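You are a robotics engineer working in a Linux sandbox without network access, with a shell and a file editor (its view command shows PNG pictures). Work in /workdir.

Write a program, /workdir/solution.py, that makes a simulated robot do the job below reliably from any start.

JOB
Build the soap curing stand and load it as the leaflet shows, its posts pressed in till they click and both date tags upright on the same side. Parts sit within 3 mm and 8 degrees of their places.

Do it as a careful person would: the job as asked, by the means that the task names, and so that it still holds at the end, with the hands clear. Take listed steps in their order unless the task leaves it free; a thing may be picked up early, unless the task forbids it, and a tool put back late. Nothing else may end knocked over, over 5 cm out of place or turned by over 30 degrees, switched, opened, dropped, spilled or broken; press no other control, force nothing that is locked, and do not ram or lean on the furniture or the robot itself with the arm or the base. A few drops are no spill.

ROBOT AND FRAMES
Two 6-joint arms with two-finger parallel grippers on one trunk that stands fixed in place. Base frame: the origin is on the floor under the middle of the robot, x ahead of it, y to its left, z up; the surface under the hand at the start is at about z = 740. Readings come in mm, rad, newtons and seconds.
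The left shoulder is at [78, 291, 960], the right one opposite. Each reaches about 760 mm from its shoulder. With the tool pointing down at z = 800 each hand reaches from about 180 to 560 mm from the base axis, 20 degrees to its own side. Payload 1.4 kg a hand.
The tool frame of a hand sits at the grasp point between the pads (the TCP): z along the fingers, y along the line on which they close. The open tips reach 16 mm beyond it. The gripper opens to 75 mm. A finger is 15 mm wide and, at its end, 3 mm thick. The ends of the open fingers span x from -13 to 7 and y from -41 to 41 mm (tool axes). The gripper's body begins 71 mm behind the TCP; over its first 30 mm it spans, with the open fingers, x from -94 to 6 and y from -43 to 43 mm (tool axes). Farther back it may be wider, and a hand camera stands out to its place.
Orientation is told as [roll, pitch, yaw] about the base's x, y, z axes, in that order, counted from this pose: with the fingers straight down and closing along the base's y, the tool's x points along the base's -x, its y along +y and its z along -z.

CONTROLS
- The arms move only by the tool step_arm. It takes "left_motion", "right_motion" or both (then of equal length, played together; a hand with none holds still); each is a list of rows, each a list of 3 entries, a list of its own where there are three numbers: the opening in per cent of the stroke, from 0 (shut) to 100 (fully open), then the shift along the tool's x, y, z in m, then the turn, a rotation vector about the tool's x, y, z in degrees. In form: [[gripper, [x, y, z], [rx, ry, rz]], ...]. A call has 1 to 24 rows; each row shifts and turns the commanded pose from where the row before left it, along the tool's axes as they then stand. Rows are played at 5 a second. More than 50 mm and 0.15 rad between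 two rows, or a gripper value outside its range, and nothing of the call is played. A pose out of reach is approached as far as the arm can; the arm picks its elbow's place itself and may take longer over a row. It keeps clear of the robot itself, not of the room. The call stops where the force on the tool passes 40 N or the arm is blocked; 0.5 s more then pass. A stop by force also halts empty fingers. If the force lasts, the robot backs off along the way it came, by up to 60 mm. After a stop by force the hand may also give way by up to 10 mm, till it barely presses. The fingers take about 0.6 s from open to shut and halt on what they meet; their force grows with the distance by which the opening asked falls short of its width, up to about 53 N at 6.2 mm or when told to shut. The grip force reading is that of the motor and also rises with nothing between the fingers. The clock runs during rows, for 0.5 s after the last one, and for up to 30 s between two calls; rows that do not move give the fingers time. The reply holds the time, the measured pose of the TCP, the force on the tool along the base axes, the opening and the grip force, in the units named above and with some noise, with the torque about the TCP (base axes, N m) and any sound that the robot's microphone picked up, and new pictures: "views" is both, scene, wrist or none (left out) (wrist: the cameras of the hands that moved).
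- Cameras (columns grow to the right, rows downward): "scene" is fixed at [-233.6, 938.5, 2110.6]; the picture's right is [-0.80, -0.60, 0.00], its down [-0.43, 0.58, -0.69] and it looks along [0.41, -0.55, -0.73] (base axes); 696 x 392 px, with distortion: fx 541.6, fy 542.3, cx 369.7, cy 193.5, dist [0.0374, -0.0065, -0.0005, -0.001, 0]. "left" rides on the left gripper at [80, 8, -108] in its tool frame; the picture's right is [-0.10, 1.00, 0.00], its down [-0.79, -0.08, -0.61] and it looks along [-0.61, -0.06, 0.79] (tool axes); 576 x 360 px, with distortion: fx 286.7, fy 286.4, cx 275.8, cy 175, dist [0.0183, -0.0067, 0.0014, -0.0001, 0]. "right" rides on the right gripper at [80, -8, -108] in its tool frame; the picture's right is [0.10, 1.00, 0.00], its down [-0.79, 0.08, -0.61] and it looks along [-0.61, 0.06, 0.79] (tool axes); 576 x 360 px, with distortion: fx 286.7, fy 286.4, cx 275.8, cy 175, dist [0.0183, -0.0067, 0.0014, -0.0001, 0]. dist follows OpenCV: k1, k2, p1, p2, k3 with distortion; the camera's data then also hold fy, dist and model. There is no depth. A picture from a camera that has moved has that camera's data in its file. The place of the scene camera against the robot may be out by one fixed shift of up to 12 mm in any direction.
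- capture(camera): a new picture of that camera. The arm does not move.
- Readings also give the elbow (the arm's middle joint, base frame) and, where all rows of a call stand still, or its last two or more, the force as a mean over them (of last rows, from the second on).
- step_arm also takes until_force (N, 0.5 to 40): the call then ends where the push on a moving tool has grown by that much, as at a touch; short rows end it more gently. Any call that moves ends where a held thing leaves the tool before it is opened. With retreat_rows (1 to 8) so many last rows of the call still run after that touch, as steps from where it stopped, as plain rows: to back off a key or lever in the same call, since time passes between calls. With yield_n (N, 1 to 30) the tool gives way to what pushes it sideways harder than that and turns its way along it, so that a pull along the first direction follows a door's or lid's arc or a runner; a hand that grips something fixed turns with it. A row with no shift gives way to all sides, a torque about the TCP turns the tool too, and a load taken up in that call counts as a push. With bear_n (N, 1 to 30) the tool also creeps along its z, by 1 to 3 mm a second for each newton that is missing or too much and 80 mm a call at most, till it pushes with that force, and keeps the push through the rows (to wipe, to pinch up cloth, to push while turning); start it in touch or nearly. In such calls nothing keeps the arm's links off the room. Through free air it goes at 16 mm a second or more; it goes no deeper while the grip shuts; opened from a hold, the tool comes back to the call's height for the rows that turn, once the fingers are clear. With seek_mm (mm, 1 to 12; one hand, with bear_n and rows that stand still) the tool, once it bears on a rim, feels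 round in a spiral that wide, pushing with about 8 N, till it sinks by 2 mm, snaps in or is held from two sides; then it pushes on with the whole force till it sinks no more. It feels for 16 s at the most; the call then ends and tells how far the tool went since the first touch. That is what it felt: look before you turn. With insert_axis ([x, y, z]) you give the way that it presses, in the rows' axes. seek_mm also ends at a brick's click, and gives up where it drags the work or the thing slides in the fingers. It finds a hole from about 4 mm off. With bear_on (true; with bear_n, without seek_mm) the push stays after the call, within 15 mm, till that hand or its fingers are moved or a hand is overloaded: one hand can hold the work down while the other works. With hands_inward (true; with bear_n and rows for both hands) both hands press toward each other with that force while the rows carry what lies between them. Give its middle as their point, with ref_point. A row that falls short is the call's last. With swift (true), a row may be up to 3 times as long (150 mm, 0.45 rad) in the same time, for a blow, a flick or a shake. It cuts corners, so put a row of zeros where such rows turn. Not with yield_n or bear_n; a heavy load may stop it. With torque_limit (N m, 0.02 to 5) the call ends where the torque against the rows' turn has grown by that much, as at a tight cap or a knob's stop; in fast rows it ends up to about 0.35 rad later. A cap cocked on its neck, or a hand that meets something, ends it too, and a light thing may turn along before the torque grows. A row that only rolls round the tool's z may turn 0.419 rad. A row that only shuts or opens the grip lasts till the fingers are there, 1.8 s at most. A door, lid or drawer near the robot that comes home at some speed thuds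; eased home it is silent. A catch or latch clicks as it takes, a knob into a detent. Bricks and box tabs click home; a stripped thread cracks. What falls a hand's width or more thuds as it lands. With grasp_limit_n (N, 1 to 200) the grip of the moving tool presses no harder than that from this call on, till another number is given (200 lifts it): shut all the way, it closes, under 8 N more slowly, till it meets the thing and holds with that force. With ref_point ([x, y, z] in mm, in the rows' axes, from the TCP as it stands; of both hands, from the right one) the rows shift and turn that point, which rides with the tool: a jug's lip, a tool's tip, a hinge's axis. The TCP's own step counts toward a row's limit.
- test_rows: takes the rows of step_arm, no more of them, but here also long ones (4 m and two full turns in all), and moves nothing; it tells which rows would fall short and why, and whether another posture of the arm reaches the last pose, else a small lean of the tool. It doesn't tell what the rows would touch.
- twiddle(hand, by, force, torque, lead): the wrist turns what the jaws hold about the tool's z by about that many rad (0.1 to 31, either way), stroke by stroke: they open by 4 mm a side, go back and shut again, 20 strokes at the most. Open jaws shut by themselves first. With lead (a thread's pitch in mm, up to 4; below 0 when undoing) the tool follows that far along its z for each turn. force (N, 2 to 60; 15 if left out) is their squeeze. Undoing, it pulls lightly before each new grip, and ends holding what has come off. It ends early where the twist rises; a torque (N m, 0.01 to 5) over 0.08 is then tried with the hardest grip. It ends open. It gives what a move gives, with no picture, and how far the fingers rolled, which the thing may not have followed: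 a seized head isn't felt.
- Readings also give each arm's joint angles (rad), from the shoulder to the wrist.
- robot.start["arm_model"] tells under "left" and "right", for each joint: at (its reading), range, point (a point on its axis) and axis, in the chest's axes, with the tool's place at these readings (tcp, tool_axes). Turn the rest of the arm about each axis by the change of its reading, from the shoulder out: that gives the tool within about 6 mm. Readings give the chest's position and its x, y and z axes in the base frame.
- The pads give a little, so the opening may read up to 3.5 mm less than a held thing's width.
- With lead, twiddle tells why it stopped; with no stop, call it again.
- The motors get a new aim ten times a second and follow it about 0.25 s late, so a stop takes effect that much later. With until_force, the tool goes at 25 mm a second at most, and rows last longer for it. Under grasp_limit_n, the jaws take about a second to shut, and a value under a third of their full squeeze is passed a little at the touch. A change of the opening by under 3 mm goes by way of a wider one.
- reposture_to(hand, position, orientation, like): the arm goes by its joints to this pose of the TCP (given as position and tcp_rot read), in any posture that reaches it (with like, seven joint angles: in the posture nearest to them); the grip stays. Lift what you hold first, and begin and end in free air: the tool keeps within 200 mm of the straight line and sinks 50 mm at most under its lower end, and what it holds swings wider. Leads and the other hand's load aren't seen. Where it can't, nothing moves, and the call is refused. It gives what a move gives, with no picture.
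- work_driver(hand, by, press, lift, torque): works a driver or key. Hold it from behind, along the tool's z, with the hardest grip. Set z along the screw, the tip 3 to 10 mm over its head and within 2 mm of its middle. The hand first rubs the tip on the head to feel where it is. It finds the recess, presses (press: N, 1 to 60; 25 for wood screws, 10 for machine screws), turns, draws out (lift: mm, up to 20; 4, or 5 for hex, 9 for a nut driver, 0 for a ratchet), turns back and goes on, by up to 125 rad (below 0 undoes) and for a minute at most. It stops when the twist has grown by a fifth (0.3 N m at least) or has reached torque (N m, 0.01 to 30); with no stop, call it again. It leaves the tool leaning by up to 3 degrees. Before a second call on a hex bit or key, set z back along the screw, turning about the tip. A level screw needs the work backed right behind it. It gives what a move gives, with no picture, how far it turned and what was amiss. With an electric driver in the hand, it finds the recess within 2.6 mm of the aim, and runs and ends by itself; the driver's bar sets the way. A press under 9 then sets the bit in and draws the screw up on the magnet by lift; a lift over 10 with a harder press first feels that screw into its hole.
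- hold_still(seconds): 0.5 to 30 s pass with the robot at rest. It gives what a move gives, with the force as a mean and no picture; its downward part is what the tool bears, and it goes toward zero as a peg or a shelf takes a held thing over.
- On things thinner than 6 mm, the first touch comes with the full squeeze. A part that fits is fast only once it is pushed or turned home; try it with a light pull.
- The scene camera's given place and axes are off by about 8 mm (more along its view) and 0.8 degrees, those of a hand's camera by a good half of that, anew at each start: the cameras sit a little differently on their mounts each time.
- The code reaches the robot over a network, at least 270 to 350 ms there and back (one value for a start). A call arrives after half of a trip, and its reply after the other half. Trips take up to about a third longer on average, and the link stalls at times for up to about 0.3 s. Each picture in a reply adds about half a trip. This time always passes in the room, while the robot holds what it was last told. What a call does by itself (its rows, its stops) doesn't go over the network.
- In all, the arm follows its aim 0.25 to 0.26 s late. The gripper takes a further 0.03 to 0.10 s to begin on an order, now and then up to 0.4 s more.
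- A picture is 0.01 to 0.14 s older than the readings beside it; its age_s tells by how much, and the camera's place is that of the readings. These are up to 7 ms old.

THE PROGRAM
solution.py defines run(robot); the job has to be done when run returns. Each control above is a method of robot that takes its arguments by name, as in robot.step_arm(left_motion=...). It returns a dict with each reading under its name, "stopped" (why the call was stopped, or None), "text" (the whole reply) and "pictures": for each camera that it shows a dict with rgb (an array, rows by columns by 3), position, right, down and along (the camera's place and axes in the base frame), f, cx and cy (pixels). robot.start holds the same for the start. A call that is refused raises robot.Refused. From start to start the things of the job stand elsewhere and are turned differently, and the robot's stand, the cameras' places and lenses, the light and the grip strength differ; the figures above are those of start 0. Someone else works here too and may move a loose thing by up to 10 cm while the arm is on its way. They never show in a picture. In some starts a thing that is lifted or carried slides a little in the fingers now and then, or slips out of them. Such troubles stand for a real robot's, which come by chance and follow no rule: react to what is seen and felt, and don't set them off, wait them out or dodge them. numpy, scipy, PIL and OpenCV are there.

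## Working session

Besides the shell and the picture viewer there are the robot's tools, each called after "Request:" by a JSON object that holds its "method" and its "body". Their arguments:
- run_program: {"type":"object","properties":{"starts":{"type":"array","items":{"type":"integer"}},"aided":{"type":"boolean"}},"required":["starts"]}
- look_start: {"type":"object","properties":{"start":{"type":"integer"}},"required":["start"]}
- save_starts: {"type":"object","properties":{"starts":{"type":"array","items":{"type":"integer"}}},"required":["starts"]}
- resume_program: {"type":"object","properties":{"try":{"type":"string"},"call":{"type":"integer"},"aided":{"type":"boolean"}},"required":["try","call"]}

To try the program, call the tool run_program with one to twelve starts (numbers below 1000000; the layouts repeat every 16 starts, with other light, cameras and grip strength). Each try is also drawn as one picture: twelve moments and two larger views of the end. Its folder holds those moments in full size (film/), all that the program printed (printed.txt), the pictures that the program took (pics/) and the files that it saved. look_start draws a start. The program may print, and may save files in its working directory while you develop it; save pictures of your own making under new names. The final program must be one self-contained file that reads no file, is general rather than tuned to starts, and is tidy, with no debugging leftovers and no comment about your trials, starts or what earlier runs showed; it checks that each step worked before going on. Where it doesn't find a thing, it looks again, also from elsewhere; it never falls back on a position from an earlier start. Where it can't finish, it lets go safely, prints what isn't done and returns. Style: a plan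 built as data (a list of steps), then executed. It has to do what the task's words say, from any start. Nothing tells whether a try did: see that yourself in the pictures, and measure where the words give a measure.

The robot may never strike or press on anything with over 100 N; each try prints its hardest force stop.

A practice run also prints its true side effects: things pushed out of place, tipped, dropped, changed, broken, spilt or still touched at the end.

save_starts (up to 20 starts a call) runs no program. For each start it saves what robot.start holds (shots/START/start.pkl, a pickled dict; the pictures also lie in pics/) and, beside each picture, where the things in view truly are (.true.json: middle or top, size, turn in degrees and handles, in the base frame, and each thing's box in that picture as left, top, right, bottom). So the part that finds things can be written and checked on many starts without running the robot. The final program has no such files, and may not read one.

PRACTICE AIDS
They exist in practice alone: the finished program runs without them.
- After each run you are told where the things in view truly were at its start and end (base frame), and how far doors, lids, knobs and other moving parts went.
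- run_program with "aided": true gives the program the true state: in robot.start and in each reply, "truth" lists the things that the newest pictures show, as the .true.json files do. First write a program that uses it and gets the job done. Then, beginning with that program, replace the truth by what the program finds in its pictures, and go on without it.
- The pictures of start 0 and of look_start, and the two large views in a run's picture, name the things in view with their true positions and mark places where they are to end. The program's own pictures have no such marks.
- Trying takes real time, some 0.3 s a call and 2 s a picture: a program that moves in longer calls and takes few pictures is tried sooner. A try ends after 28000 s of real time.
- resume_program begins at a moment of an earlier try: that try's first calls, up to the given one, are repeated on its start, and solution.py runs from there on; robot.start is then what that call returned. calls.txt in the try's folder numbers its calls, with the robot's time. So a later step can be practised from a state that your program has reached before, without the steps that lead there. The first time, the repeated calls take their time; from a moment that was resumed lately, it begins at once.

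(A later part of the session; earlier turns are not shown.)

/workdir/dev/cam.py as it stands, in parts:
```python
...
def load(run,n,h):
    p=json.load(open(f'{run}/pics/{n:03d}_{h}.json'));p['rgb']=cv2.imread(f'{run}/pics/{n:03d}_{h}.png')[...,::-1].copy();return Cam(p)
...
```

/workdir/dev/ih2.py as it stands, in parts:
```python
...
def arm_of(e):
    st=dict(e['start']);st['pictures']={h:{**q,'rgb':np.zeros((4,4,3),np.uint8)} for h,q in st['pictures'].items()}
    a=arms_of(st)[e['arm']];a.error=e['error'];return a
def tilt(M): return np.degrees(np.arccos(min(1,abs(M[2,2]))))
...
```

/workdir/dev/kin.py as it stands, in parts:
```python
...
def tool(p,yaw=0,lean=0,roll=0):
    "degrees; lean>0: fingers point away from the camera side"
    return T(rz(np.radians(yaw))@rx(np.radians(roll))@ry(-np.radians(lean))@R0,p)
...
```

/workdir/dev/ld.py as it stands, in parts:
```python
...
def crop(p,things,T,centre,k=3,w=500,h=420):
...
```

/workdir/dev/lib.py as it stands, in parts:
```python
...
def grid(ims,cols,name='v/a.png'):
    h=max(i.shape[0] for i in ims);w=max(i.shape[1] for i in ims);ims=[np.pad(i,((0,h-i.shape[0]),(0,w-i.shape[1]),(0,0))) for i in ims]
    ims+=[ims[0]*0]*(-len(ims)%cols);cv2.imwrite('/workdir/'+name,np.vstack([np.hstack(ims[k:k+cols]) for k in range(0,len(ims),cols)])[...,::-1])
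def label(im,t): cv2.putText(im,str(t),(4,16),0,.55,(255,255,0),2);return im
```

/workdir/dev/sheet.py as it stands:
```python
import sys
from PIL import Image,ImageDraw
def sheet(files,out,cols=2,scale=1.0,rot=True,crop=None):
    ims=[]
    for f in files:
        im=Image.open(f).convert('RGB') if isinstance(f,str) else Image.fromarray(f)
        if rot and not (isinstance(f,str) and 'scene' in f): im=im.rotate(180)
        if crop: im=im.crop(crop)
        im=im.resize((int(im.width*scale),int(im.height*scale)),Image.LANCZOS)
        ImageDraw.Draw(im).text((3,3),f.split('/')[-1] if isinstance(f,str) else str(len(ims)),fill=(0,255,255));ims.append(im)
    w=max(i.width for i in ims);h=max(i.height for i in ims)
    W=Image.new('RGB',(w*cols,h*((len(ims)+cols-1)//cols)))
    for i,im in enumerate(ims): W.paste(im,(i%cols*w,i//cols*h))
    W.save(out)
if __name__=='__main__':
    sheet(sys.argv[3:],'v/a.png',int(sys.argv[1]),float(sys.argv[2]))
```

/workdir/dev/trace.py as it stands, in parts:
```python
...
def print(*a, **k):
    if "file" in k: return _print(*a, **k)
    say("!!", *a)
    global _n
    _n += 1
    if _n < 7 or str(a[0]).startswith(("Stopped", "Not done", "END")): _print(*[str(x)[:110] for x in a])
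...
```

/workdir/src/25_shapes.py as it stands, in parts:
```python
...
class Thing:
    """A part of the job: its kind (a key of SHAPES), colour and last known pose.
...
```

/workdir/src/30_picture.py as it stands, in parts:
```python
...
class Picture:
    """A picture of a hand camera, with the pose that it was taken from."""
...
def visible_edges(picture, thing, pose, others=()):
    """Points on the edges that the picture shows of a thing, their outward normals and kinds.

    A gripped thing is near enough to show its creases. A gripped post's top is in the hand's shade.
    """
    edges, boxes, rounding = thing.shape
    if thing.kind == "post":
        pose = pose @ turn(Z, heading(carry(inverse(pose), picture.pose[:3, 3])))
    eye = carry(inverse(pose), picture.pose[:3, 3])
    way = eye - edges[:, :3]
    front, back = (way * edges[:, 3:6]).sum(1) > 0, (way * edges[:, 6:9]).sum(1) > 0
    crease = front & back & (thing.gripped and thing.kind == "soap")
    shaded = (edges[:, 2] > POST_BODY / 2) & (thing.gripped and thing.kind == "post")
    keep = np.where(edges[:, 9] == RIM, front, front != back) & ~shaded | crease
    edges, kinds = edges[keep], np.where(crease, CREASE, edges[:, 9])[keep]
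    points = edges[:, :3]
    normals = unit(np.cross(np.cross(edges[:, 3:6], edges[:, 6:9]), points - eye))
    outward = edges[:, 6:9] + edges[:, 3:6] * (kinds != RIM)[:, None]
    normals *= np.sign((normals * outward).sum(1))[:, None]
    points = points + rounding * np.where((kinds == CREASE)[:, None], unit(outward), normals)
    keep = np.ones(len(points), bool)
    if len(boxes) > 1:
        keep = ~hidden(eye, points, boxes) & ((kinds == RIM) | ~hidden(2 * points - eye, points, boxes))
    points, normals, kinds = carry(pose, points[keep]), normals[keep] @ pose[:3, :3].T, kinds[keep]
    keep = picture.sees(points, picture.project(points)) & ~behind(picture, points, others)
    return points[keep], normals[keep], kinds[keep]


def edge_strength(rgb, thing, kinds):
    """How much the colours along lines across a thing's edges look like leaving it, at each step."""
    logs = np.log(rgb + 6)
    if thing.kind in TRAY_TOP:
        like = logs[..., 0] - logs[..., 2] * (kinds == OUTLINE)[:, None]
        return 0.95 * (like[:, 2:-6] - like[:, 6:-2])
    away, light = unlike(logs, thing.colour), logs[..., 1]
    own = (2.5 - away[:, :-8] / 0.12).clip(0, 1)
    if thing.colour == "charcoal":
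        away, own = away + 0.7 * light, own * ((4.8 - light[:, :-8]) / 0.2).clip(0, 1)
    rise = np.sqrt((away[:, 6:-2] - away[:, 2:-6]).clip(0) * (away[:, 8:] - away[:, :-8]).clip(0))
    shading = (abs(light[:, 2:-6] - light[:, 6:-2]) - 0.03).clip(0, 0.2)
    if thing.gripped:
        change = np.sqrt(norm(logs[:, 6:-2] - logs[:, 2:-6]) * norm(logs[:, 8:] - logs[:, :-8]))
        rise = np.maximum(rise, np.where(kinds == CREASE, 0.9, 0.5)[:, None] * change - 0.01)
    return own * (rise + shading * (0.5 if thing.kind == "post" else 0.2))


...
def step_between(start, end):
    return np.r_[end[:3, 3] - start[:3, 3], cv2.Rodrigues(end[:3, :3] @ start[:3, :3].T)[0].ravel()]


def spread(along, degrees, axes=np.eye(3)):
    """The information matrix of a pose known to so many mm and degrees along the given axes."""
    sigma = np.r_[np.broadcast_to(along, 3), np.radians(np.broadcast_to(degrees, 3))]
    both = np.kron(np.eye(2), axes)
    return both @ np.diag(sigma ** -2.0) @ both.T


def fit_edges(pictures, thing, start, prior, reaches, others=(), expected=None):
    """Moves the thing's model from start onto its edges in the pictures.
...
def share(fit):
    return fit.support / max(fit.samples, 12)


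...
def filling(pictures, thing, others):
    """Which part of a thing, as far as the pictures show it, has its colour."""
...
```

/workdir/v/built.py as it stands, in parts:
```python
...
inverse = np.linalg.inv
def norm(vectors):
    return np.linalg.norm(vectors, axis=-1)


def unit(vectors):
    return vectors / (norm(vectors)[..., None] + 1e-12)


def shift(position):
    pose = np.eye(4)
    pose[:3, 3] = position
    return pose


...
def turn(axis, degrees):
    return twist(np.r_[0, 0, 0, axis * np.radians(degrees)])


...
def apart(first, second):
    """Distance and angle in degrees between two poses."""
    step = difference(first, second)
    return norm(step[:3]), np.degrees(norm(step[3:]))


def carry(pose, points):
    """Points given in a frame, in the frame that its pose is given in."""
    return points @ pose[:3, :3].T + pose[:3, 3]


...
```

```bash
cd /workdir/dev; cat ih.py; echo ------; cat ih2.py; echo -----; cat lib.py; echo ----; cat trace.py; echo ---; cat spy.py; ls ../runs ../v
```

```text
"""Replays the in-hand fits of logged runs against the truth."""
from lib import *
cv2.setNumThreads(1)
def episodes(d):
    R=Run(d);out=[];cur=None;prev=None
    for i,x in enumerate(R.S):
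        if x[1].startswith('confirm'): cur=None;name=x[1][8:]
        if x[1]=='load' and x[4]:
            n=x[0];p=R.pic(n);hold=dict(x[4])[p.arm.name]
            T=[]
            for k,c,M,seat in x[3]: T.append(Thing(k,c,M));T[-1].seat=seat and Seat(*seat)
            if cur is None:
                cs=[y for y in R.S[:i] if y[1].startswith('confirm')][-1];q=R.pic(cs[0])
                j=min([j for j,t in enumerate(cs[3]) if Thing(*t[:3]).name==name],key=lambda j:norm(cs[3][j][2][:3,3]-carry(q.tool,60*Z)))
                cur=dict(run=d,kind=cs[3][j][0],colour=cs[3][j][1],hold=hold,steps=[],error=p.arm.error);out.append(cur)
            M=p.tool@hold
            tr=[u for u in R.truth(n) or [] if (cur['colour'] in u['name'] or cur['kind'] in('post','deck')) and cur['kind'] in u['name'] and norm(np.array(u['centre'])-M[:3,3])<45]
            u=min(tr,key=lambda u:norm(np.array(u['centre'])-M[:3,3]),default=None)
            near=[(t.kind,t.colour,t.pose) for t in T if (t.kind in TRAY_TOP or t.seat) and not(t.kind=='deck'==cur['kind'])]
            nxt=[y for y in R.S[i+1:] if y[4]][:1]
            cur['steps'].append(dict(n=n,shot=R.L[n][2]['pictures'][p.arm.name],width=p.width,truth=u,near=near,after=dict(nxt[0][4]).get(p.arm.name) if nxt else None))
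            cur['arm']=p.arm.name;cur['start']={k:v for k,v in R.st.items() if k!='pictures'}|{'pictures':{h:{**q,'rgb':None} for h,q in R.st['pictures'].items()}}
    return out
if __name__=='__main__':
    for d in sys.argv[1:]:
        E=episodes(d)
        for e in E: e['steps']=e['steps'][:7]
        pickle.dump(E,open('/workdir/v/ih_%s.pkl'%d,'wb'));print(d,len(E),sum(len(e['steps']) for e in E))
------
from lib import *
cv2.setNumThreads(1)
from ld import crop
def arm_of(e):
    st=dict(e['start']);st['pictures']={h:{**q,'rgb':np.zeros((4,4,3),np.uint8)} for h,q in st['pictures'].items()}
    a=arms_of(st)[e['arm']];a.error=e['error'];return a
def tilt(M): return np.degrees(np.arccos(min(1,abs(M[2,2]))))
def evidence(fit): return 1.6*fit.support-0.6*fit.samples
PEN=float(os.environ.get('PEN',10))
def new(p,kind,colour,anchor,near,first):
    t=Thing(kind,colour,None,True);tool=p.tool
    prior,reaches=spread((2,.5,2),(1,2,1),tool[:3,:3]),(8,6,4,3,2,2)
    def worth(f):
        t.pose=f.pose;d,a=apart(tool@anchor,f.pose)
        return evidence(f)+40*(filling([p],t,near) if kind!='deck' else 0)-min(PEN,max(0,2*d+a-4))-0.25*d-0.15*a
    fits=[fit_edges([p],t,tool@anchor,prior,reaches,near)]
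    stages=(((0,6,12,18,-6),(0,9,-9,18,-18),(0,)),((-10,0,10,20),range(-48,49,12),(-24,-12,0,12,24)))
    for drops,swings,sides in stages:
        if share(max(fits,key=worth))>(.8 if len(fits)==1 else .66): break
        side=unit(np.cross(tool[:3,1],Z))
        fits+=[fit_edges([p],t,shift(s*side-d*Z)@tool@turn(Y,w)@anchor,prior,reaches,near) for d,w,s in itertools.product(drops,swings,sides)]
    f=max(fits,key=worth)
    if max(apart(tool@anchor,f.pose))>3:
        f=fit_edges([p],t,f.pose,prior,reaches[2:],near);anchor=inverse(tool)@f.pose
    return f,anchor,fits[0],worth(f)-worth(fits[0]),len(fits)
if __name__=='__main__':
    ims=[];tot=np.zeros(3);t0=time.time()
    for d in sys.argv[1:]:
        for e in pickle.load(open('/workdir/v/ih_%s.pkl'%d,'rb')):
            if os.environ.get('KIND',e['kind'])!=e['kind']: continue
            a=arm_of(e);anchor=e['hold']
            for k,s in enumerate(e['steps']):
                a.width=s['width'];p=Picture({**s['shot'],'rgb':cv2.imdecode(s['shot']['rgb'],1)},a);near=[Thing(*x) for x in s['near']]
                before=p.tool@anchor;f,anchor,f0,gain,nf=new(p,e['kind'],e['colour'],anchor,near,k==0);u=s['truth']
                old=p.tool@(s['after'] if s['after'] is not None else anchor);ch=step_between(before,f.pose)*[1,1,1,57.3,57.3,57.3]
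                if u:
                    c=np.array(u['centre'],float)-(29*Z if e['kind']=='deck' else Z if e['kind']=='post' else 0)
                    en,eo=[(norm(M[:3,3]-c),abs(tilt(M)-u['tilt']) if u['tilt']<60 else 0) for M in (f.pose,old)]
                    bad=en[0]>6 or en[1]>3.2;obad=eo[0]>6 or eo[1]>3.2;tot+=(1,bad,obad)
                else: en=eo=(-1,-1);bad=obad=False
                if bad or max(abs(ch))>5 or os.environ.get('ALL'):
                    print('BAD' if bad else '   ',d[2:],s['n'],k,e['colour'][:4],e['kind'],'new %.0f/%.0f old %.0f/%.0f'%(en+eo),'s%.2f n%d s0 %.2f gain %.0f nf%d'%(share(f),f.samples,share(f0),gain,nf),ch.round())
                if bad and len(ims)<12:
                    t=Thing(e['kind'],e['colour'],f.pose,True);ims.append(label(crop(p,[t],near,carry(p.tool,np.array([18,0,10.])),1.6,370,420),'%s %d'%(d[2:],s['n'])))
    print('n, bad new, bad old',tot,'%.0fs'%(time.time()-t0))
    if ims: grid(ims,4,os.environ.get('OUT','v/a.png'))
-----
import sys,pickle,glob,time,os;sys.path.insert(0,'/workdir/dev')
exec(compile(''.join(open(f).read() for f in sorted(glob.glob('/workdir/src/*.py'))),'/workdir/v/built.py','exec'))
open('/workdir/v/built.py','w').write(''.join(open(f).read() for f in sorted(glob.glob('/workdir/src/*.py'))))
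np.set_printoptions(precision=2,suppress=True,linewidth=190)
from sheet import sheet
def arms_of(st):
    class R: start=st
    return {h:Arm(R,h,k) for h,k in (('left',1),('right',-1))}
def overlay(p,things,k=2,im=None,others=()):
    if im is None: im=cv2.resize(p.rgb,None,fx=k,fy=k,interpolation=cv2.INTER_CUBIC)
    for t in things:
        pts=visible_edges(p,t,t.pose,others)[0]
        for u in p.project(pts): cv2.circle(im,tuple(int(v) for v in np.round((u+.5)*k-.5)),1 if k>2 else 0,(0,255,255),-1)
    return im
def handline(p,im,k=2):
    m=cv2.resize(p.hand,None,fx=k,fy=k);cs,_=cv2.findContours(m,cv2.RETR_LIST,cv2.CHAIN_APPROX_NONE);cv2.drawContours(im,cs,-1,(255,0,255),1);return im
def unpack(r):
    r['pictures']={h:{**p,'rgb':cv2.imdecode(p['rgb'],1)} for h,p in r['pictures'].items()};return r
def readlog(d):
    f=open(d+'/log.pkl','rb');st=unpack(pickle.load(f));L=[]
    while True:
        try: n,k,r=pickle.load(f)
        except Exception: return st,L
        L.append((n,k,unpack(r)))
def survey_of(s):
    d='/workdir/runs/007_start%d'%s;st,L=readlog(d);A=arms_of(st);E,T=pickle.load(open(d+'/cal.pkl','rb'))
    A['right'].error,A['left'].error=E;P=[]
    for n,k,r in L:
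        if n=='capture': P.append(Picture(r['pictures'][k['camera']],A[k['camera']]))
        else:
            for a in A.values(): a.note(r)
    return A,P,[Thing('base','brown',T[0]),Thing('deck','wood',T[1])],st
sys.path.insert(0,'/workdir')
def truth_things(s):
    from tr import things
    os.chdir('/workdir');out=[]
    for t in things(s%16):
        n=t['name'].split()
        if n[-1]=='soap':
            M=level(t['centre'],t['yaw']-90)
            if t['tilt']==90: M=M@turn(X,90)
            x=Thing('soap',n[1],M);x.tilt=t['tilt'];out.append(x)
        if n[-1]=='tag': x=Thing('tag',n[0],level(t['centre'],0));x.tilt=0;out.append(x)
    b=[x for x in out if x.colour=='orange'][0].position+(188,260,0)
    for y in (229,281,333,385): x=Thing('post','wood',level((b[0]-188,b[1]+y,802),0));x.tilt=0;out.append(x)
    return out,b
def detail(p,t,pose=None,others=(),k=5,size=300):
    pose=t.pose if pose is None else pose
    pts,nr,kd=visible_edges(p,t,pose,others);c=p.project(pose[:3,3]);o=c-size/2/k
    im=cv2.warpAffine(p.rgb,np.array([[k,0,-o[0]*k],[0,k,-o[1]*k]],float),(size,size),flags=cv2.INTER_CUBIC)
    if len(pts):
        ac=unit((nr@p.pose[:3,:3])[:,:2]);px=p.project(pts);off,cl=match_edges(p,t,px,ac,kd,2)
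        for u,a,f,w in zip(px,ac,off,cl):
            g=w*np.exp(-.5*(f/.6)**2);cv2.circle(im,tuple(np.round((u-o)*k).astype(int).tolist()),1,(0,255,255) if g>.5 else (255,0,0) if w<.5 else (255,255,0),-1)
    return im
class Run:
    def __init__(s,d):
        s.d=d='/workdir/runs/'+d;f=open(d+'/log.pkl','rb');s.st=unpack(pickle.load(f));s.L=[None];s.S=[]
        while True:
            try: s.L.append(pickle.load(f))
            except Exception: break
        f=open(d+'/state.pkl','rb')
        while True:
            try: s.S.append(pickle.load(f))
            except Exception: break
        s.A=arms_of(s.st);s.A['right'].error,s.A['left'].error=s.S[-1][2]
    def pic(s,n):
        k=s.L[n][1];a=s.A[k['camera']]
        for m in range(n-1,0,-1):
            if s.L[m][0]=='step_arm': a.note(s.L[m][2]);break
        p=s.L[n][2]['pictures'][k['camera']];return Picture({**p,'rgb':cv2.imdecode(p['rgb'],1)},a)
    def snap(s,n,tag=''):
        c=[x for x in s.S if x[0]<=n and x[1].startswith(tag)];x=[y for y in c if y[0]==c[-1][0]][0]
        T=[]
        for k,c,M,seat in x[3]: T.append(Thing(k,c,M));T[-1].seat=seat and Seat(*seat)
        tab=Table.__new__(Table);tab.__dict__.update(x[5] or {});return T,dict(x[4]),tab
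    def truth(s,n): return s.L[n][2].get('truth')
def grid(ims,cols,name='v/a.png'):
    h=max(i.shape[0] for i in ims);w=max(i.shape[1] for i in ims);ims=[np.pad(i,((0,h-i.shape[0]),(0,w-i.shape[1]),(0,0))) for i in ims]
    ims+=[ims[0]*0]*(-len(ims)%cols);cv2.imwrite('/workdir/'+name,np.vstack([np.hstack(ims[k:k+cols]) for k in range(0,len(ims),cols)])[...,::-1])
def label(im,t): cv2.putText(im,str(t),(4,16),0,.55,(255,255,0),2);return im
----


_run = run
_print = print
def print(*a, **k):
    if "file" in k: return _print(*a, **k)
    say("!!", *a)
    global _n
    _n += 1
    if _n < 7 or str(a[0]).startswith(("Stopped", "Not done", "END")): _print(*[str(x)[:110] for x in a])
_n = 0
STATE = open("state.pkl", "wb") if LOG else None
D = np.array([1, 1, 1, 57.3, 57.3, 57.3])
def lean_of(M): return int(np.degrees(np.arctan2(-M[2, 0], -M[2, 2])))
def snap(tag):
    sc = JOB.scene
    pickle.dump((SPY.n, tag, [a.error for a in sc.arms], [(t.kind, t.colour, t.pose, t.seat and tuple(t.seat)) for t in sc.things],
                 [(a.name, a.hold) for a in sc.arms if a.load], sc.table and dict(sc.table.__dict__)), STATE); STATE.flush()
def wrap(cls, name, before=None, after=None):
    old = getattr(cls, name)
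    def new(self, *a, **k):
        keep = before(self, *a, **k) if before else None
        r = old(self, *a, **k)
        if after: after(self, keep, r, *a, **k)
        return r
    setattr(cls, name, new)
def _init(self, keep, r, *a):
    global JOB
    JOB = self
wrap(Job, "__init__", None, _init)
def _move(s):
    m = s.move; snap("move")
    say("MOVE", m.thing.name, m.thing.position, m.arm.name, "w%d lean %d>%d askew %s cost %.1f" % (m.grasp.width, lean_of(m.thing.pose @ m.grasp.pose), lean_of(m.target @ m.grasp.pose), m.askew, m.cost), "SEAT" if m.seat else "STAGE", m.target[:3, 3])
wrap(Handling, "carry_out", _move)
wrap(Scene, "survey", None, lambda s, k, r: (snap("survey"), say("SURVEY", [(t.name, t.position.round().tolist()) for t in s.things], "lost", [t.name for t in s.lost])))
wrap(Scene, "confirm", lambda s, p, t: (snap("confirm " + t.name), t.pose)[1], lambda s, k, r, p, t: say("  confirm", t.name, step_between(k, t.pose) * D, "share %.2f n%d" % (share(r), r.samples)))
wrap(Scene, "sight_tray", lambda s, p, t, st: (snap("tray"), t.pose)[1], lambda s, k, r, p, t, st: say("  tray", None if r is None else step_between(k, r) * D))
wrap(Handling, "sight_load", lambda s, p: (snap("load"), p.tool @ s.arm.hold)[1], lambda s, k, r, p: say("  load", step_between(k, r.pose) * D, "share %.2f n%d" % (share(r), r.samples), "rel", step_between(s.target, s.thing.pose) * D))
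wrap(Handling, "sink", None, lambda s, k, r, h: say("  sunk to %.0f" % h, step_between(s.target, s.arm.pose @ s.arm.hold) * D))
wrap(Handling, "push_home", None, lambda s, k, r: say("  HOME" if r else "  PECK", s.thing.name, "%.1f" % s.height(), s.arm.heard))
wrap(Scene, "mislay", lambda s, t: (snap("mislay"), say("  MISLAY", t.name, t.position)))
wrap(Scene, "take_stock", lambda s, p: (snap("stock"), {t: t.pose for t in s.things + s.lost})[1], lambda s, k, r, p: say("  STOCK", [(t.name[:6], "S" if t.seat else "L" if t in s.lost else round(float(apart(k[t], t.pose)[0]))) for t in r]))
wrap(Scene, "pick_out", lambda s, *a, **kw: (snap("search"), list(s.lost))[1], lambda s, k, r, *a, **kw: say("  FOUND", [(t.name, t.position.round().tolist(), t.pose[2, :3].round(2).tolist(), bool(t.seat)) for t in k if t not in s.lost], "lost", [t.name for t in s.lost]))
_refit = refit
def run(robot):
    global SPY
    SPY = Spy(robot)
    try: _run(SPY)
    except Exception: say(traceback.format_exc()); _print(traceback.format_exc()[-250:])
    snap("end"); print("END calls %d cpu %.0f troubles %d seated %d" % (SPY.n, time.process_time(), _n, sum(bool(t.seat) for t in JOB.scene.things)))
---


import pickle, time, os, traceback
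np.set_printoptions(precision=1, suppress=True, linewidth=200)
cv2.setNumThreads(1)
LOG = open("log.txt", "w") if os.path.basename(os.path.dirname(os.getcwd())) == "runs" else None


def say(*a):
    print(*a, file=LOG, flush=True)


def packed(r):
    r = dict(r); r["pictures"] = {h: {**p, "rgb": cv2.imencode(".png", np.asarray(p["rgb"], np.uint8))[1]} for h, p in r.get("pictures", {}).items()}
    return r


class Spy:
    def __init__(s, robot):
        s.r = robot; s.start = robot.start; s.Refused = robot.Refused; s.n = 0; s.t0 = time.time(); s.truth = None
        s.f = open("log.pkl", "wb"); pickle.dump(packed(s.start), s.f)

    def __getattr__(s, name):
        def call(**k):
            r = getattr(s.r, name)(**k); s.n += 1; pickle.dump((name, k, packed(r)), s.f); s.f.flush()
            if r.get("truth"): s.truth = r["truth"]
            if name != "capture":
                h = "left" if "left_motion" in k else "right"
                say("   #%d t%.0f/%.0f/%.0f %s n%d" % (s.n, r["time_s"], time.time() - s.t0, time.process_time(), h[0], len(k.get(h + "_motion", []))),
                    " ".join("%s=%s" % (a[:5], b) for a, b in k.items() if "motion" not in a),
                    np.array(r[h + "_position"]), "F", np.array(r[h + "_contact_force"]), "w", r[h + "_gripper_width"], r[h + "_finger_force"], (r["stopped"] or "")[:110], r.get("heard") or "")
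            else: say("   #%d picture %s" % (s.n, k["camera"]))
            return r
        return call
../runs:
002_start3
003_start0
004_start7
005_start0
005_start11
005_start14
005_start7
006_start7
007_start12
007_start13
007_start14
007_start15
007_start2
007_start3
007_start5
007_start6
007_start8
007_start9
008_start0
008_start10
008_start7
009_start0
009_start1
009_start11
009_start3
009_start5
009_start7
010_start0
011_start0
012_start5
013_start5
014_start1
014_start12
014_start15
014_start2
014_start5
014_start9
015_start5
016_start0
016_start11
016_start6
016_start7
017_start3
017_start4
017_start9

../v:
L7.pkl
L7b.pkl
a.png
b.png
ba.pkl
built.py
cal.pkl
col.pkl
err.pkl
ih_014_start1.pkl
ih_014_start12.pkl
ih_014_start15.pkl
ih_014_start5.pkl
ih_016_start0.pkl
ih_016_start11.pkl
ih_016_start6.pkl
ih_016_start7.pkl
ih_017_start3.pkl
ih_017_start4.pkl
ih_017_start9.pkl
l6.txt
o1.txt
o2.txt
s0_left.png
s0_right.png
s0_scene.png
sc0.png
sc1.png
sc2.png
sc3.png
things12.pkl
things13.pkl
things14.pkl
things15.pkl
things2.pkl
things3.pkl
things5.pkl
things6.pkl
things8.pkl
things9.pkl
```

View /workdir/start0/pics/000_scene.png

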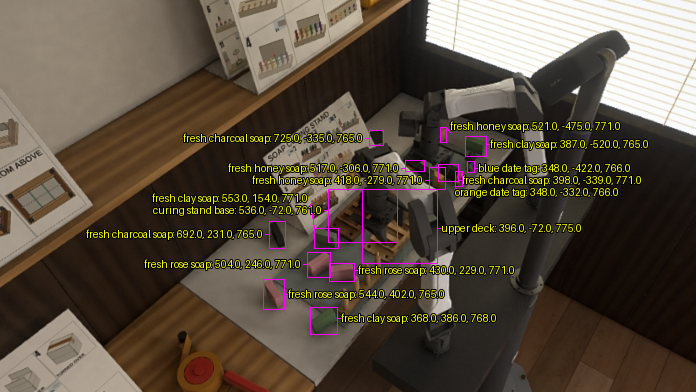

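```bash
cd /workdir/dev; cat ld.py; (KIND=soap OUT=v/a.png timeout 500 python ih2.py 017_start4 017_start9 014_start15 > ../v/o1.txt &  KIND=soap OUT=v/b.png timeout 500 python ih2.py 017_start3 014_start1 014_start12 > ../v/o2.txt; wait); cat ../v/o1.txt ../v/o2.txt
```

```text
from lib import *
def loadstate(R,n):
    """picture, things, held thing with the pose after the fit"""
    p=R.pic(n);c=[x for x in R.S if x[0]==n and x[1] in('tray','load')] or [x for x in R.S if x[0]>=n][:1]
    x=c[-1];T=[]
    for k,col,M,seat in x[3]: T.append(Thing(k,col,M));T[-1].seat=seat and Seat(*seat)
    hold=dict(x[4]).get(p.arm.name);t=None
    if hold is not None:
        M=p.tool@hold;mv=[y for y in R.S if y[0]<=n and y[1]=='load'][-1]
        t=min(T,key=lambda t:norm(t.position-M[:3,3])) if x[1]=='tray' else None
        if t: t.pose=M
    return p,T,t
def crop(p,things,T,centre,k=3,w=500,h=420):
    c=p.project(centre);o=c-np.array([w,h])/2/k
    im=cv2.warpAffine(p.rgb,np.array([[k,0,-o[0]*k],[0,k,-o[1]*k]],float),(w,h),flags=cv2.INTER_CUBIC)
    im=(255*(im/255.)**float(os.environ.get('G',0.7))).astype(np.uint8)
    for t in things:
        pts,nr,kd=visible_edges(p,t,t.pose,[u for u in T if u is not t])
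        if len(pts):
            ac=unit((nr@p.pose[:3,:3])[:,:2]);px=p.project(pts);off,cl=match_edges(p,t,px,ac,kd,2)
            for u,f,wt in zip(px,off,cl):
                g=wt*np.exp(-.5*(f/.6)**2);cv2.circle(im,tuple(np.round((u-o)*k).astype(int).tolist()),1,(0,255,255) if g>.5 else (255,0,0) if wt<.5 else (255,255,0),-1)
    return im
if __name__=='__main__':
    R=Run(sys.argv[1]);ims=[]
    for n in map(int,sys.argv[2:]):
        p,T,t=loadstate(R,n);c=t.position if t else carry(p.tool,20*Z)
        ims.append(label(crop(p,([t] if t else [])+[u for u in T if u.kind in TRAY_TOP and os.environ.get('T')],T,c,float(os.environ.get('K',2.5))),n))
        if t:
            u=min([u for u in R.truth(n) if t.kind in u['name']],key=lambda u:norm(np.array(u['centre'])-t.position),default=None)
            b=[v for v in R.truth(n) if 'base' in v['name']]
            print(n,t.position,'tilt %.0f'%np.degrees(np.arccos(abs(t.pose[2,2]))),'true',u and (u['centre'],u['tilt'],u['yaw']),'base',b and (b[0]['centre'],b[0]['yaw']))
    grid(ims,int(os.environ.get('C',3)))
    7_start4 48 0 clay soap new 2/1 old 2/1 s0.71 n117 s0 0.60 gain 24 nf26 [ 1.  0. -5.  0. -0. -0.]
BAD 7_start4 138 0 char soap new 24/4 old 25/4 s0.64 n90 s0 0.42 gain 42 nf206 [ 2. -0. -1. -0. -4. -0.]
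    7_start4 140 1 char soap new 3/3 old 25/3 s0.85 n90 s0 0.65 gain 45 nf206 [23.  0.  0. -0. -0. -0.]
BAD 7_start4 168 6 char soap new 7/1 old 28/0 s0.81 n76 s0 0.81 gain 0 nf1 [ 0. -0. -0.  0.  0.  0.]
BAD 7_start4 585 2 rose soap new 8/6 old 7/6 s0.75 n90 s0 0.69 gain 25 nf26 [-0.  0. -3.  1.  5.  0.]
BAD 7_start4 590 3 rose soap new 7/5 old 7/5 s0.75 n90 s0 0.75 gain 0 nf26 [ 0.  0.  0.  0. -0.  0.]
BAD 7_start4 594 4 rose soap new 7/3 old 8/4 s0.89 n78 s0 0.89 gain 0 nf1 [ 0.  0. -0. -0. -0.  0.]
BAD 7_start4 602 5 rose soap new 7/5 old 7/6 s0.76 n80 s0 0.76 gain 0 nf26 [-0.  0. -0.  0.  0.  0.]
BAD 7_start4 631 0 rose soap new 5/11 old 4/0 s0.68 n90 s0 0.59 gain 40 nf206 [  4.  -0.   7.  -1. -12.   0.]
BAD 7_start4 636 1 rose soap new 8/0 old 5/1 s0.79 n81 s0 0.61 gain 42 nf206 [ 8. -0. -5.  1. 12.  0.]
    7_start4 696 0 rose soap new 2/0 old 2/0 s0.71 n117 s0 0.61 gain 26 nf26 [ 0.  0. -5.  1.  2.  0.]
    7_start9 102 0 clay soap new 3/3 old 2/3 s0.77 n90 s0 0.26 gain 79 nf26 [ 4.  0. 11.  0. -4.  0.]
BAD 7_start9 104 1 clay soap new 2/4 old 2/4 s0.80 n90 s0 0.80 gain 0 nf1 [-0.  0.  0.  0. -0.  0.]
BAD 7_start9 446 0 rose soap new 14/19 old 5/0 s0.72 n74 s0 0.45 gain 45 nf206 [ 1. -0. -9. -0. 20.  0.]
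    7_start9 451 1 rose soap new 6/0 old 5/1 s0.73 n72 s0 0.73 gain 39 nf26 [  9.   0.   9.   0. -19.   0.]
BAD 4_start15 122 0 clay soap new 5/8 old 5/1 s0.74 n117 s0 0.60 gain 49 nf26 [-0.  1.  7. -0. -9. -0.]
BAD 4_start15 129 1 clay soap new 5/6 old 3/7 s0.76 n83 s0 0.76 gain 0 nf26 [ 0.  0.  0. -1.  0. -0.]
BAD 4_start15 131 2 clay soap new 5/4 old 3/5 s0.78 n86 s0 0.78 gain 0 nf26 [ 0. -0.  0. -0.  0.  0.]
BAD 4_start15 134 3 clay soap new 3/11 old 4/2 s0.83 n117 s0 0.69 gain 32 nf26 [-0. -0. -5.  2. -0. -0.]
BAD 4_start15 136 4 clay soap new 7/7 old 6/7 s0.82 n117 s0 0.82 gain 0 nf1 [ 0.  0.  0. -0.  0. -0.]
BAD 4_start15 206 0 clay soap new 7/0 old 7/0 s0.62 n54 s0 0.69 gain 6 nf26 [-1. -3.  0. -7.  2. -0.]
BAD 4_start15 208 1 clay soap new 6/0 old 4/0 s0.78 n93 s0 0.78 gain 0 nf26 [-0.  0. -0.  0. -0.  0.]
n, bad new, bad old [93. 17. 21.] 30s
    7_start3 407 0 char soap new 2/1 old 11/22 s0.77 n90 s0 0.64 gain 25 nf26 [ 4.  0. -8.  0.  0.  0.]
BAD 4_start1 133 2 clay soap new 9/10 old 3/1 s0.70 n78 s0 0.66 gain 17 nf26 [-1. -0. -7. -0. 11.  0.]
    4_start12 52 0 char soap new 5/0 old 2/0 s0.73 n90 s0 0.74 gain 6 nf26 [-2.  0.  5. -0. -0.  0.]
n, bad new, bad old [94.  1. 26.] 19s
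```

View /workdir/v/a.png

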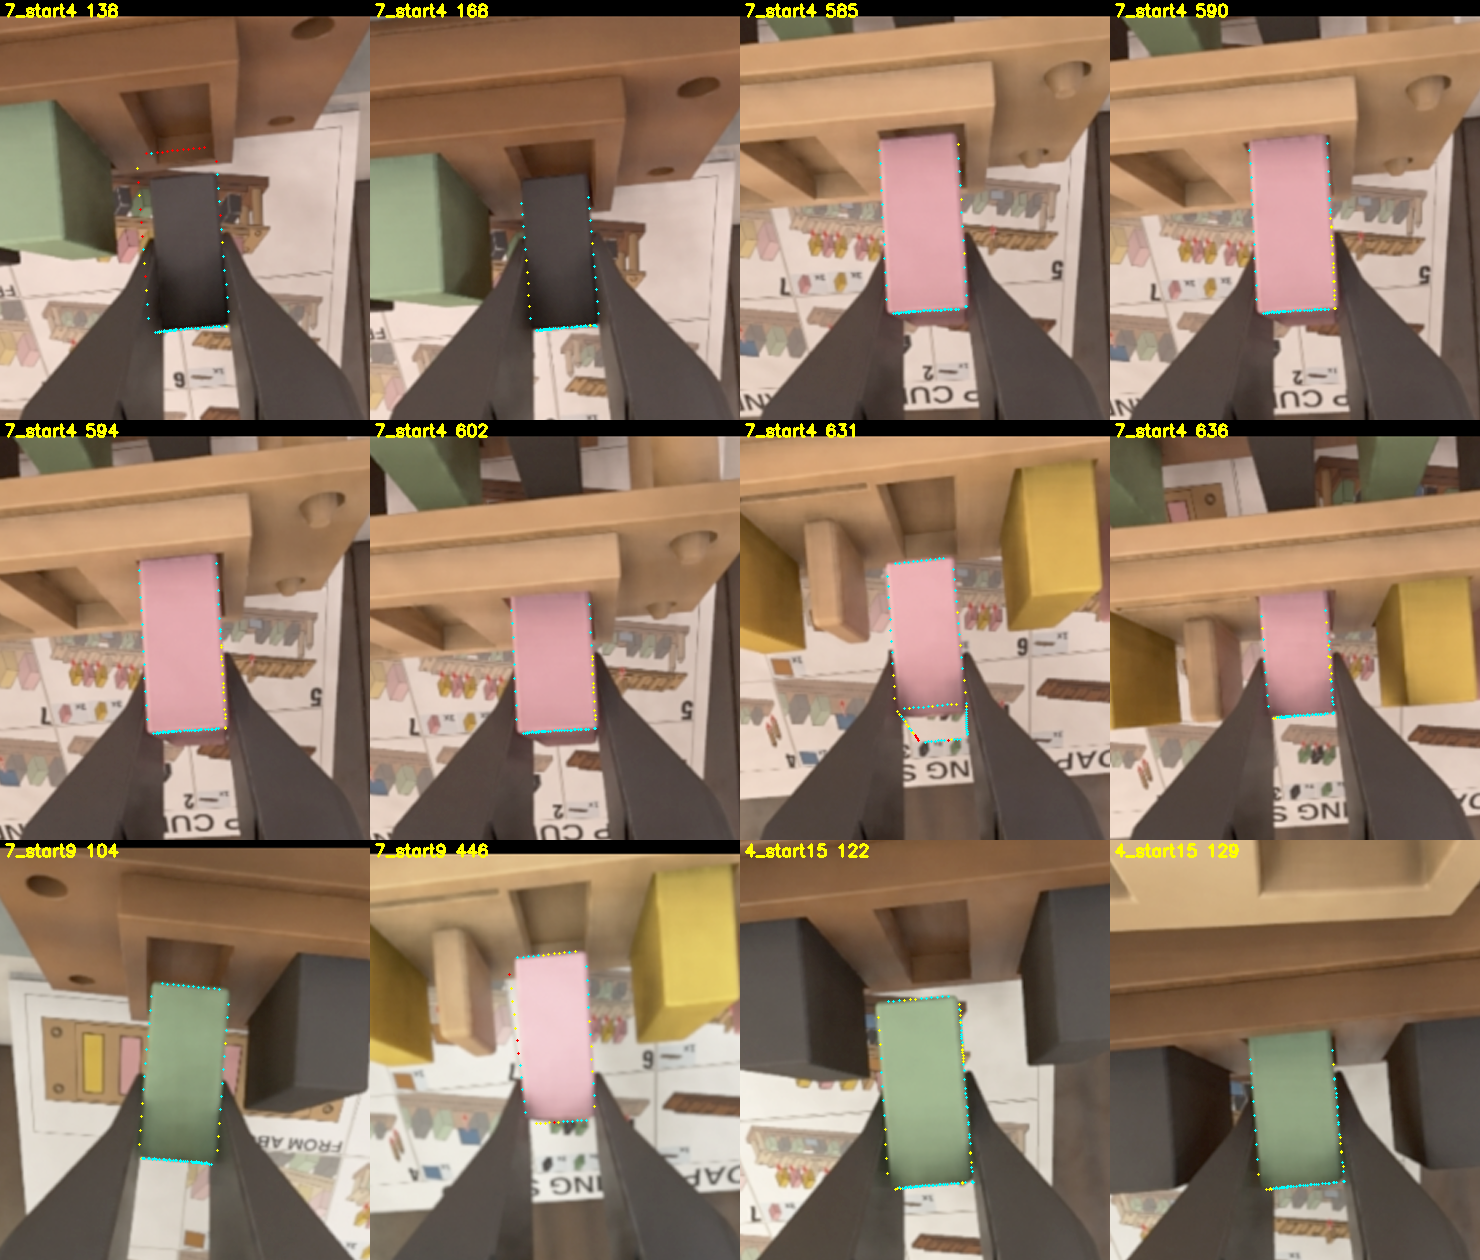

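```bash
cd /workdir/dev; python - <<'E'
import re
s=open('ih2.py').read()
s=s.replace("t=Thing(kind,colour,None,True);tool=p.tool","t=Thing(kind,colour,None,kind!='soap' or colour=='charcoal');tool=p.tool")
s=s.replace("t=Thing(e['kind'],e['colour'],f.pose,True)","t=Thing(e['kind'],e['colour'],f.pose,e['kind']!='soap' or e['colour']=='charcoal')")
open('ih2.py','w').write(s)
E
(KIND=soap OUT=v/a.png timeout 500 python ih2.py 017_start4 017_start9 014_start15 016_start0 016_start11 > ../v/o1.txt &  KIND=soap OUT=v/b.png timeout 500 python ih2.py 017_start3 014_start1 014_start12 016_start6 016_start7 > ../v/o2.txt; wait); cat ../v/o1.txt ../v/o2.txt
```

```text
    7_start4 48 0 clay soap new 2/1 old 2/1 s0.76 n78 s0 0.70 gain 10 nf26 [ 1.  0. -5.  0. -0. -0.]
BAD 7_start4 138 0 char soap new 24/4 old 25/4 s0.64 n90 s0 0.42 gain 42 nf206 [ 2. -0. -1. -0. -4. -0.]
    7_start4 140 1 char soap new 3/3 old 25/3 s0.85 n90 s0 0.65 gain 45 nf206 [23.  0.  0. -0. -0. -0.]
BAD 7_start4 168 6 char soap new 7/1 old 28/0 s0.81 n76 s0 0.81 gain 0 nf1 [ 0. -0. -0.  0.  0.  0.]
BAD 7_start4 585 2 rose soap new 17/13 old 7/6 s0.68 n48 s0 0.41 gain 37 nf206 [  7.  -0. -13.   1.  24.  -0.]
BAD 7_start4 590 3 rose soap new 17/13 old 7/5 s0.60 n36 s0 0.60 gain 0 nf206 [-0. -0.  0. -0. -0.  0.]
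BAD 7_start4 594 4 rose soap new 17/15 old 8/4 s0.59 n36 s0 0.59 gain 0 nf206 [-0. -0.  0.  0. -0.  0.]
BAD 7_start4 602 5 rose soap new 17/13 old 7/6 s0.63 n30 s0 0.63 gain 0 nf206 [-0. -0.  0. -0. -0.  0.]
BAD 7_start4 631 0 rose soap new 12/18 old 4/0 s0.69 n78 s0 0.37 gain 55 nf206 [ 4. -0. -8.  0. 19. -0.]
BAD 7_start4 636 1 rose soap new 6/0 old 5/1 s0.65 n60 s0 0.63 gain 30 nf26 [  7.  -0.   9.   0. -19.   0.]
    7_start4 696 0 rose soap new 2/0 old 2/0 s0.65 n78 s0 0.59 gain 15 nf206 [ 2.  0. -7.  0. -0. -1.]
BAD 7_start9 102 0 clay soap new 2/3 old 2/3 s0.72 n78 s0 0.22 gain 69 nf26 [ 4.  0. 11. -0. -5.  0.]
BAD 7_start9 104 1 clay soap new 2/4 old 2/4 s0.81 n78 s0 0.81 gain 0 nf1 [-0.  0.  0. -0.  0.  0.]
BAD 7_start9 112 2 clay soap new 1/4 old 1/4 s0.79 n62 s0 0.79 gain 0 nf26 [0. 0. 0. 0. 0. 0.]
    7_start9 196 0 clay soap new 2/0 old 2/0 s0.77 n55 s0 0.77 gain 21 nf26 [-0.  0.  0.  7. -0.  0.]
BAD 7_start9 446 0 rose soap new 8/1 old 5/0 s0.45 n78 s0 0.45 gain 0 nf206 [ 0.  0.  0. -0. -1. -0.]
BAD 7_start9 451 1 rose soap new 9/1 old 5/1 s0.69 n60 s0 0.69 gain 0 nf26 [ 0.  0.  0. -0. -0. -0.]
BAD 4_start15 134 3 clay soap new 2/5 old 4/2 s0.81 n78 s0 0.72 gain 18 nf26 [-1. -0. -5.  1. -0. -1.]
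BAD 4_start15 206 0 clay soap new 7/0 old 7/0 s0.72 n78 s0 0.68 gain 29 nf26 [-1. -3.  1. -8.  2. -0.]
BAD 4_start15 208 1 clay soap new 6/0 old 4/0 s0.68 n78 s0 0.68 gain 0 nf26 [ 0.  0. -0.  0.  0.  0.]
n, bad new, bad old [102.  16.  20.] 52s
    7_start3 407 0 char soap new 2/1 old 11/22 s0.77 n90 s0 0.64 gain 25 nf26 [ 4.  0. -8.  0.  0.  0.]
    4_start12 52 0 char soap new 5/0 old 2/0 s0.73 n90 s0 0.74 gain 6 nf26 [-2.  0.  5. -0. -0.  0.]
n, bad new, bad old [102.   0.  26.] 35s
```

```bash
cd /workdir/dev; cat > ih3.py <<'E'
from lib import *
import lib
cv2.setNumThreads(1)
from ld import crop
from ih2 import arm_of,tilt
E_=lambda k,d:float(os.environ.get(k,d))
CR,FREE,T1,T2,PEN,SW,EV,FW=E_('CR',0),E_('FREE',1),E_('T1',.8),E_('T2',.55),E_('PEN',10),E_('SW',.15),E_('EV',0),E_('FW',40)
src=open('/workdir/src/30_picture.py').read()
src=src.replace('(thing.gripped and thing.kind == "soap")','(thing.gripped and thing.kind == "soap" and (CR or thing.colour=="charcoal"))').replace("    if thing.gripped:\n","    if thing.gripped and (FREE or thing.colour=='charcoal'):\n")
exec(src)
def new(p,kind,colour,anchor,near,first):
    t=Thing(kind,colour,None,True);tool=p.tool
    prior,reaches=spread((2,.5,2),(1,2,1),tool[:3,:3]),(8,6,4,3,2,2)
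    def worth(f):
        t.pose=f.pose;d,a=apart(tool@anchor,f.pose)
        ev=1.6*f.support-0.6*f.samples if EV==0 else 130*f.support/(f.samples+10)
        return ev+FW*(filling([p],t,near) if kind!='deck' else 0)-min(PEN,max(0,2*d+a-4))-0.25*d-SW*a
    fits=[fit_edges([p],t,tool@anchor,prior,reaches,near)]
    stages=(((0,6,12,18,-6),(0,9,-9,18,-18),(0,)),((-10,0,10,20),range(-48,49,12),(-24,-12,0,12,24)))
    for drops,swings,sides in stages:
        if share(max(fits,key=worth))>(T1 if len(fits)==1 else T2): break
        side=unit(np.cross(tool[:3,1],Z))
        fits+=[fit_edges([p],t,shift(s*side-d*Z)@tool@turn(Y,w)@anchor,prior,reaches,near) for d,w,s in itertools.product(drops,swings,sides)]
    f=max(fits,key=worth)
    if max(apart(tool@anchor,f.pose))>3:
        f=fit_edges([p],t,f.pose,prior,reaches[2:],near);anchor=inverse(tool)@f.pose
    return f,anchor,fits[0],worth(f)-worth(fits[0]),len(fits)
if __name__=='__main__':
    ims=[];tot=np.zeros(5);t0=time.time();G=[]
    for d in sys.argv[1:] or '017_start4 017_start9 014_start15 016_start0 016_start11 017_start3 014_start1 014_start12 016_start6 016_start7'.split():
        for e in pickle.load(open('/workdir/v/ih_%s.pkl'%d,'rb')):
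            if os.environ.get('KIND','soap')!=e['kind']: continue
            a=arm_of(e);anchor=e['hold']
            for k,s in enumerate(e['steps']):
                a.width=s['width'];p=Picture({**s['shot'],'rgb':cv2.imdecode(s['shot']['rgb'],1)},a);near=[Thing(*x) for x in s['near']]
                before=p.tool@anchor;f,anchor,f0,gain,nf=new(p,e['kind'],e['colour'],anchor,near,k==0);u=s['truth']
                old=p.tool@(s['after'] if s['after'] is not None else anchor);ch=step_between(before,f.pose)*[1,1,1,57.3,57.3,57.3]
                if u:
                    c=np.array(u['centre'],float)-(29*Z if e['kind']=='deck' else Z if e['kind']=='post' else 0)
                    en,eo=[(norm(M[:3,3]-c),abs(tilt(M)-u['tilt']) if u['tilt']<60 else 0) for M in (f.pose,old)]
                    bad=en[0]>6 or en[1]>3.2;obad=eo[0]>6 or eo[1]>3.2;gross=en[0]>9.5 or en[1]>6.5;tot+=(1,bad,obad,gross,eo[0]>9.5 or eo[1]>6.5)
                    if gross: G.append('%s#%d%s %.0f/%.0f'%(d[2]+d[9:],s['n'],e['colour'][:2],*en))
                else: en=eo=(-1,-1);bad=obad=gross=False
                if os.environ.get('V') and (bad or max(abs(ch))>5 or os.environ.get('ALL')):
                    print('BAD' if bad else '   ',d[2:],s['n'],k,e['colour'][:4],e['kind'],'new %.0f/%.0f old %.0f/%.0f'%(en+eo),'s%.2f n%d s0 %.2f gain %.0f nf%d'%(share(f),f.samples,share(f0),gain,nf),ch.round())
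                if (bad or max(abs(ch))>5 and not u or os.environ.get('ALL')) and len(ims)<16:
                    t=Thing(e['kind'],e['colour'],f.pose,True);ims.append(label(crop(p,[t],near,carry(p.tool,np.array([18,0,10.])),1.6,330,360),'%s %d'%(d[2:],s['n'])))
    print({k:os.environ[k] for k in 'CR FREE T1 T2 PEN SW EV FW'.split() if k in os.environ},'n, bad new/old, gross new/old',tot,'%.0fs'%(time.time()-t0),G)
    if ims: grid(ims,4,os.environ.get('OUT','v/a.png'))
E
(for o in "CR=0 FREE=1" "CR=0 FREE=1 EV=1" "CR=1 FREE=1 EV=1" "CR=0 FREE=1 SW=0.6"; do env $o timeout 200 python ih3.py; done > ../v/o1.txt &  for o in "CR=0 FREE=0 EV=1" "CR=1 FREE=1 SW=0.8" "CR=1 FREE=1 EV=1 SW=0.8" "CR=0 FREE=1 EV=1 SW=0.8"; do env $o timeout 200 python ih3.py; done > ../v/o2.txt; wait); cat ../v/o1.txt ../v/o2.txt
```

```text
{'CR': '0', 'FREE': '1'} n, bad new/old, gross new/old [204.  20.  47.  11.  30.] 31s ['74#138ch 24/4', '74#140ch 24/3', '74#146ch 25/3', '74#151ch 27/3', '74#157ch 27/2', '74#162ch 26/1', '74#168ch 27/1', '74#631ro 6/10', '415#122cl 9/8', '415#129cl 10/10', '415#131cl 7/9']
{'CR': '0', 'FREE': '1', 'EV': '1'} n, bad new/old, gross new/old [204.  18.  47.  12.  31.] 29s ['74#138ch 24/4', '74#140ch 24/3', '74#146ch 25/3', '74#151ch 27/3', '74#157ch 27/2', '74#162ch 26/1', '74#168ch 27/1', '74#631ro 6/10', '415#129cl 4/7', '415#134cl 2/12', '415#136cl 6/8', '412#108cl 6/7']
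{'CR': '0', 'FREE': '1', 'SW': '0.6'} n, bad new/old, gross new/old [204.  17.  47.   8.  30.] 34s ['74#138ch 24/4', '74#140ch 24/3', '74#146ch 25/3', '74#151ch 27/3', '74#157ch 27/2', '74#162ch 26/1', '74#168ch 27/1', '74#631ro 6/10']
{'CR': '0', 'FREE': '0', 'EV': '1'} n, bad new/old, gross new/old [204.  20.  46.   9.  30.] 50s ['74#138ch 24/4', '74#140ch 24/3', '74#146ch 25/3', '74#151ch 27/3', '74#157ch 27/2', '74#162ch 26/1', '74#168ch 27/1', '74#585ro 13/1', '74#631ro 12/18']
{'CR': '0', 'FREE': '1', 'SW': '0.8', 'EV': '1'} n, bad new/old, gross new/old [204.  13.  47.   7.  30.] 31s ['74#138ch 24/4', '74#140ch 24/3', '74#146ch 25/3', '74#151ch 27/3', '74#157ch 27/2', '74#162ch 26/1', '74#168ch 27/1']Traceback (most recent call last):
  File "/workdir/dev/ih3.py", line 36, in <module>
    before=p.tool@anchor;f,anchor,f0,gain,nf=new(p,e['kind'],e['colour'],anchor,near,k==0);u=s['truth']
                                             ~~~^^^^^^^^^^^^^^^^^^^^^^^^^^^^^^^^^^^^^^^^^^
  File "/workdir/dev/ih3.py", line 18, in new
    fits=[fit_edges([p],t,tool@anchor,prior,reaches,near)]
          ~~~~~~~~~^^^^^^^^^^^^^^^^^^^^^^^^^^^^^^^^^^^^^^
  File "<string>", line 210, in fit_edges
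  File "<string>", line 127, in visible_edges
TypeError: ufunc 'bitwise_and' not supported for the input types, and the inputs could not be safely coerced to any supported types according to the casting rule ''safe''
Traceback (most recent call last):
  File "/workdir/dev/ih3.py", line 36, in <module>
    before=p.tool@anchor;f,anchor,f0,gain,nf=new(p,e['kind'],e['colour'],anchor,near,k==0);u=s['truth']
                                             ~~~^^^^^^^^^^^^^^^^^^^^^^^^^^^^^^^^^^^^^^^^^^
  File "/workdir/dev/ih3.py", line 18, in new
    fits=[fit_edges([p],t,tool@anchor,prior,reaches,near)]
          ~~~~~~~~~^^^^^^^^^^^^^^^^^^^^^^^^^^^^^^^^^^^^^^
  File "<string>", line 210, in fit_edges
  File "<string>", line 127, in visible_edges
TypeError: ufunc 'bitwise_and' not supported for the input types, and the inputs could not be safely coerced to any supported types according to the casting rule ''safe''
Traceback (most recent call last):
  File "/workdir/dev/ih3.py", line 36, in <module>
    before=p.tool@anchor;f,anchor,f0,gain,nf=new(p,e['kind'],e['colour'],anchor,near,k==0);u=s['truth']
                                             ~~~^^^^^^^^^^^^^^^^^^^^^^^^^^^^^^^^^^^^^^^^^^
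  File "/workdir/dev/ih3.py", line 18, in new
    fits=[fit_edges([p],t,tool@anchor,prior,reaches,near)]
          ~~~~~~~~~^^^^^^^^^^^^^^^^^^^^^^^^^^^^^^^^^^^^^^
  File "<string>", line 210, in fit_edges
  File "<string>", line 127, in visible_edges
TypeError: ufunc 'bitwise_and' not supported for the input types, and the inputs could not be safely coerced to any supported types according to the casting rule ''safe''
```

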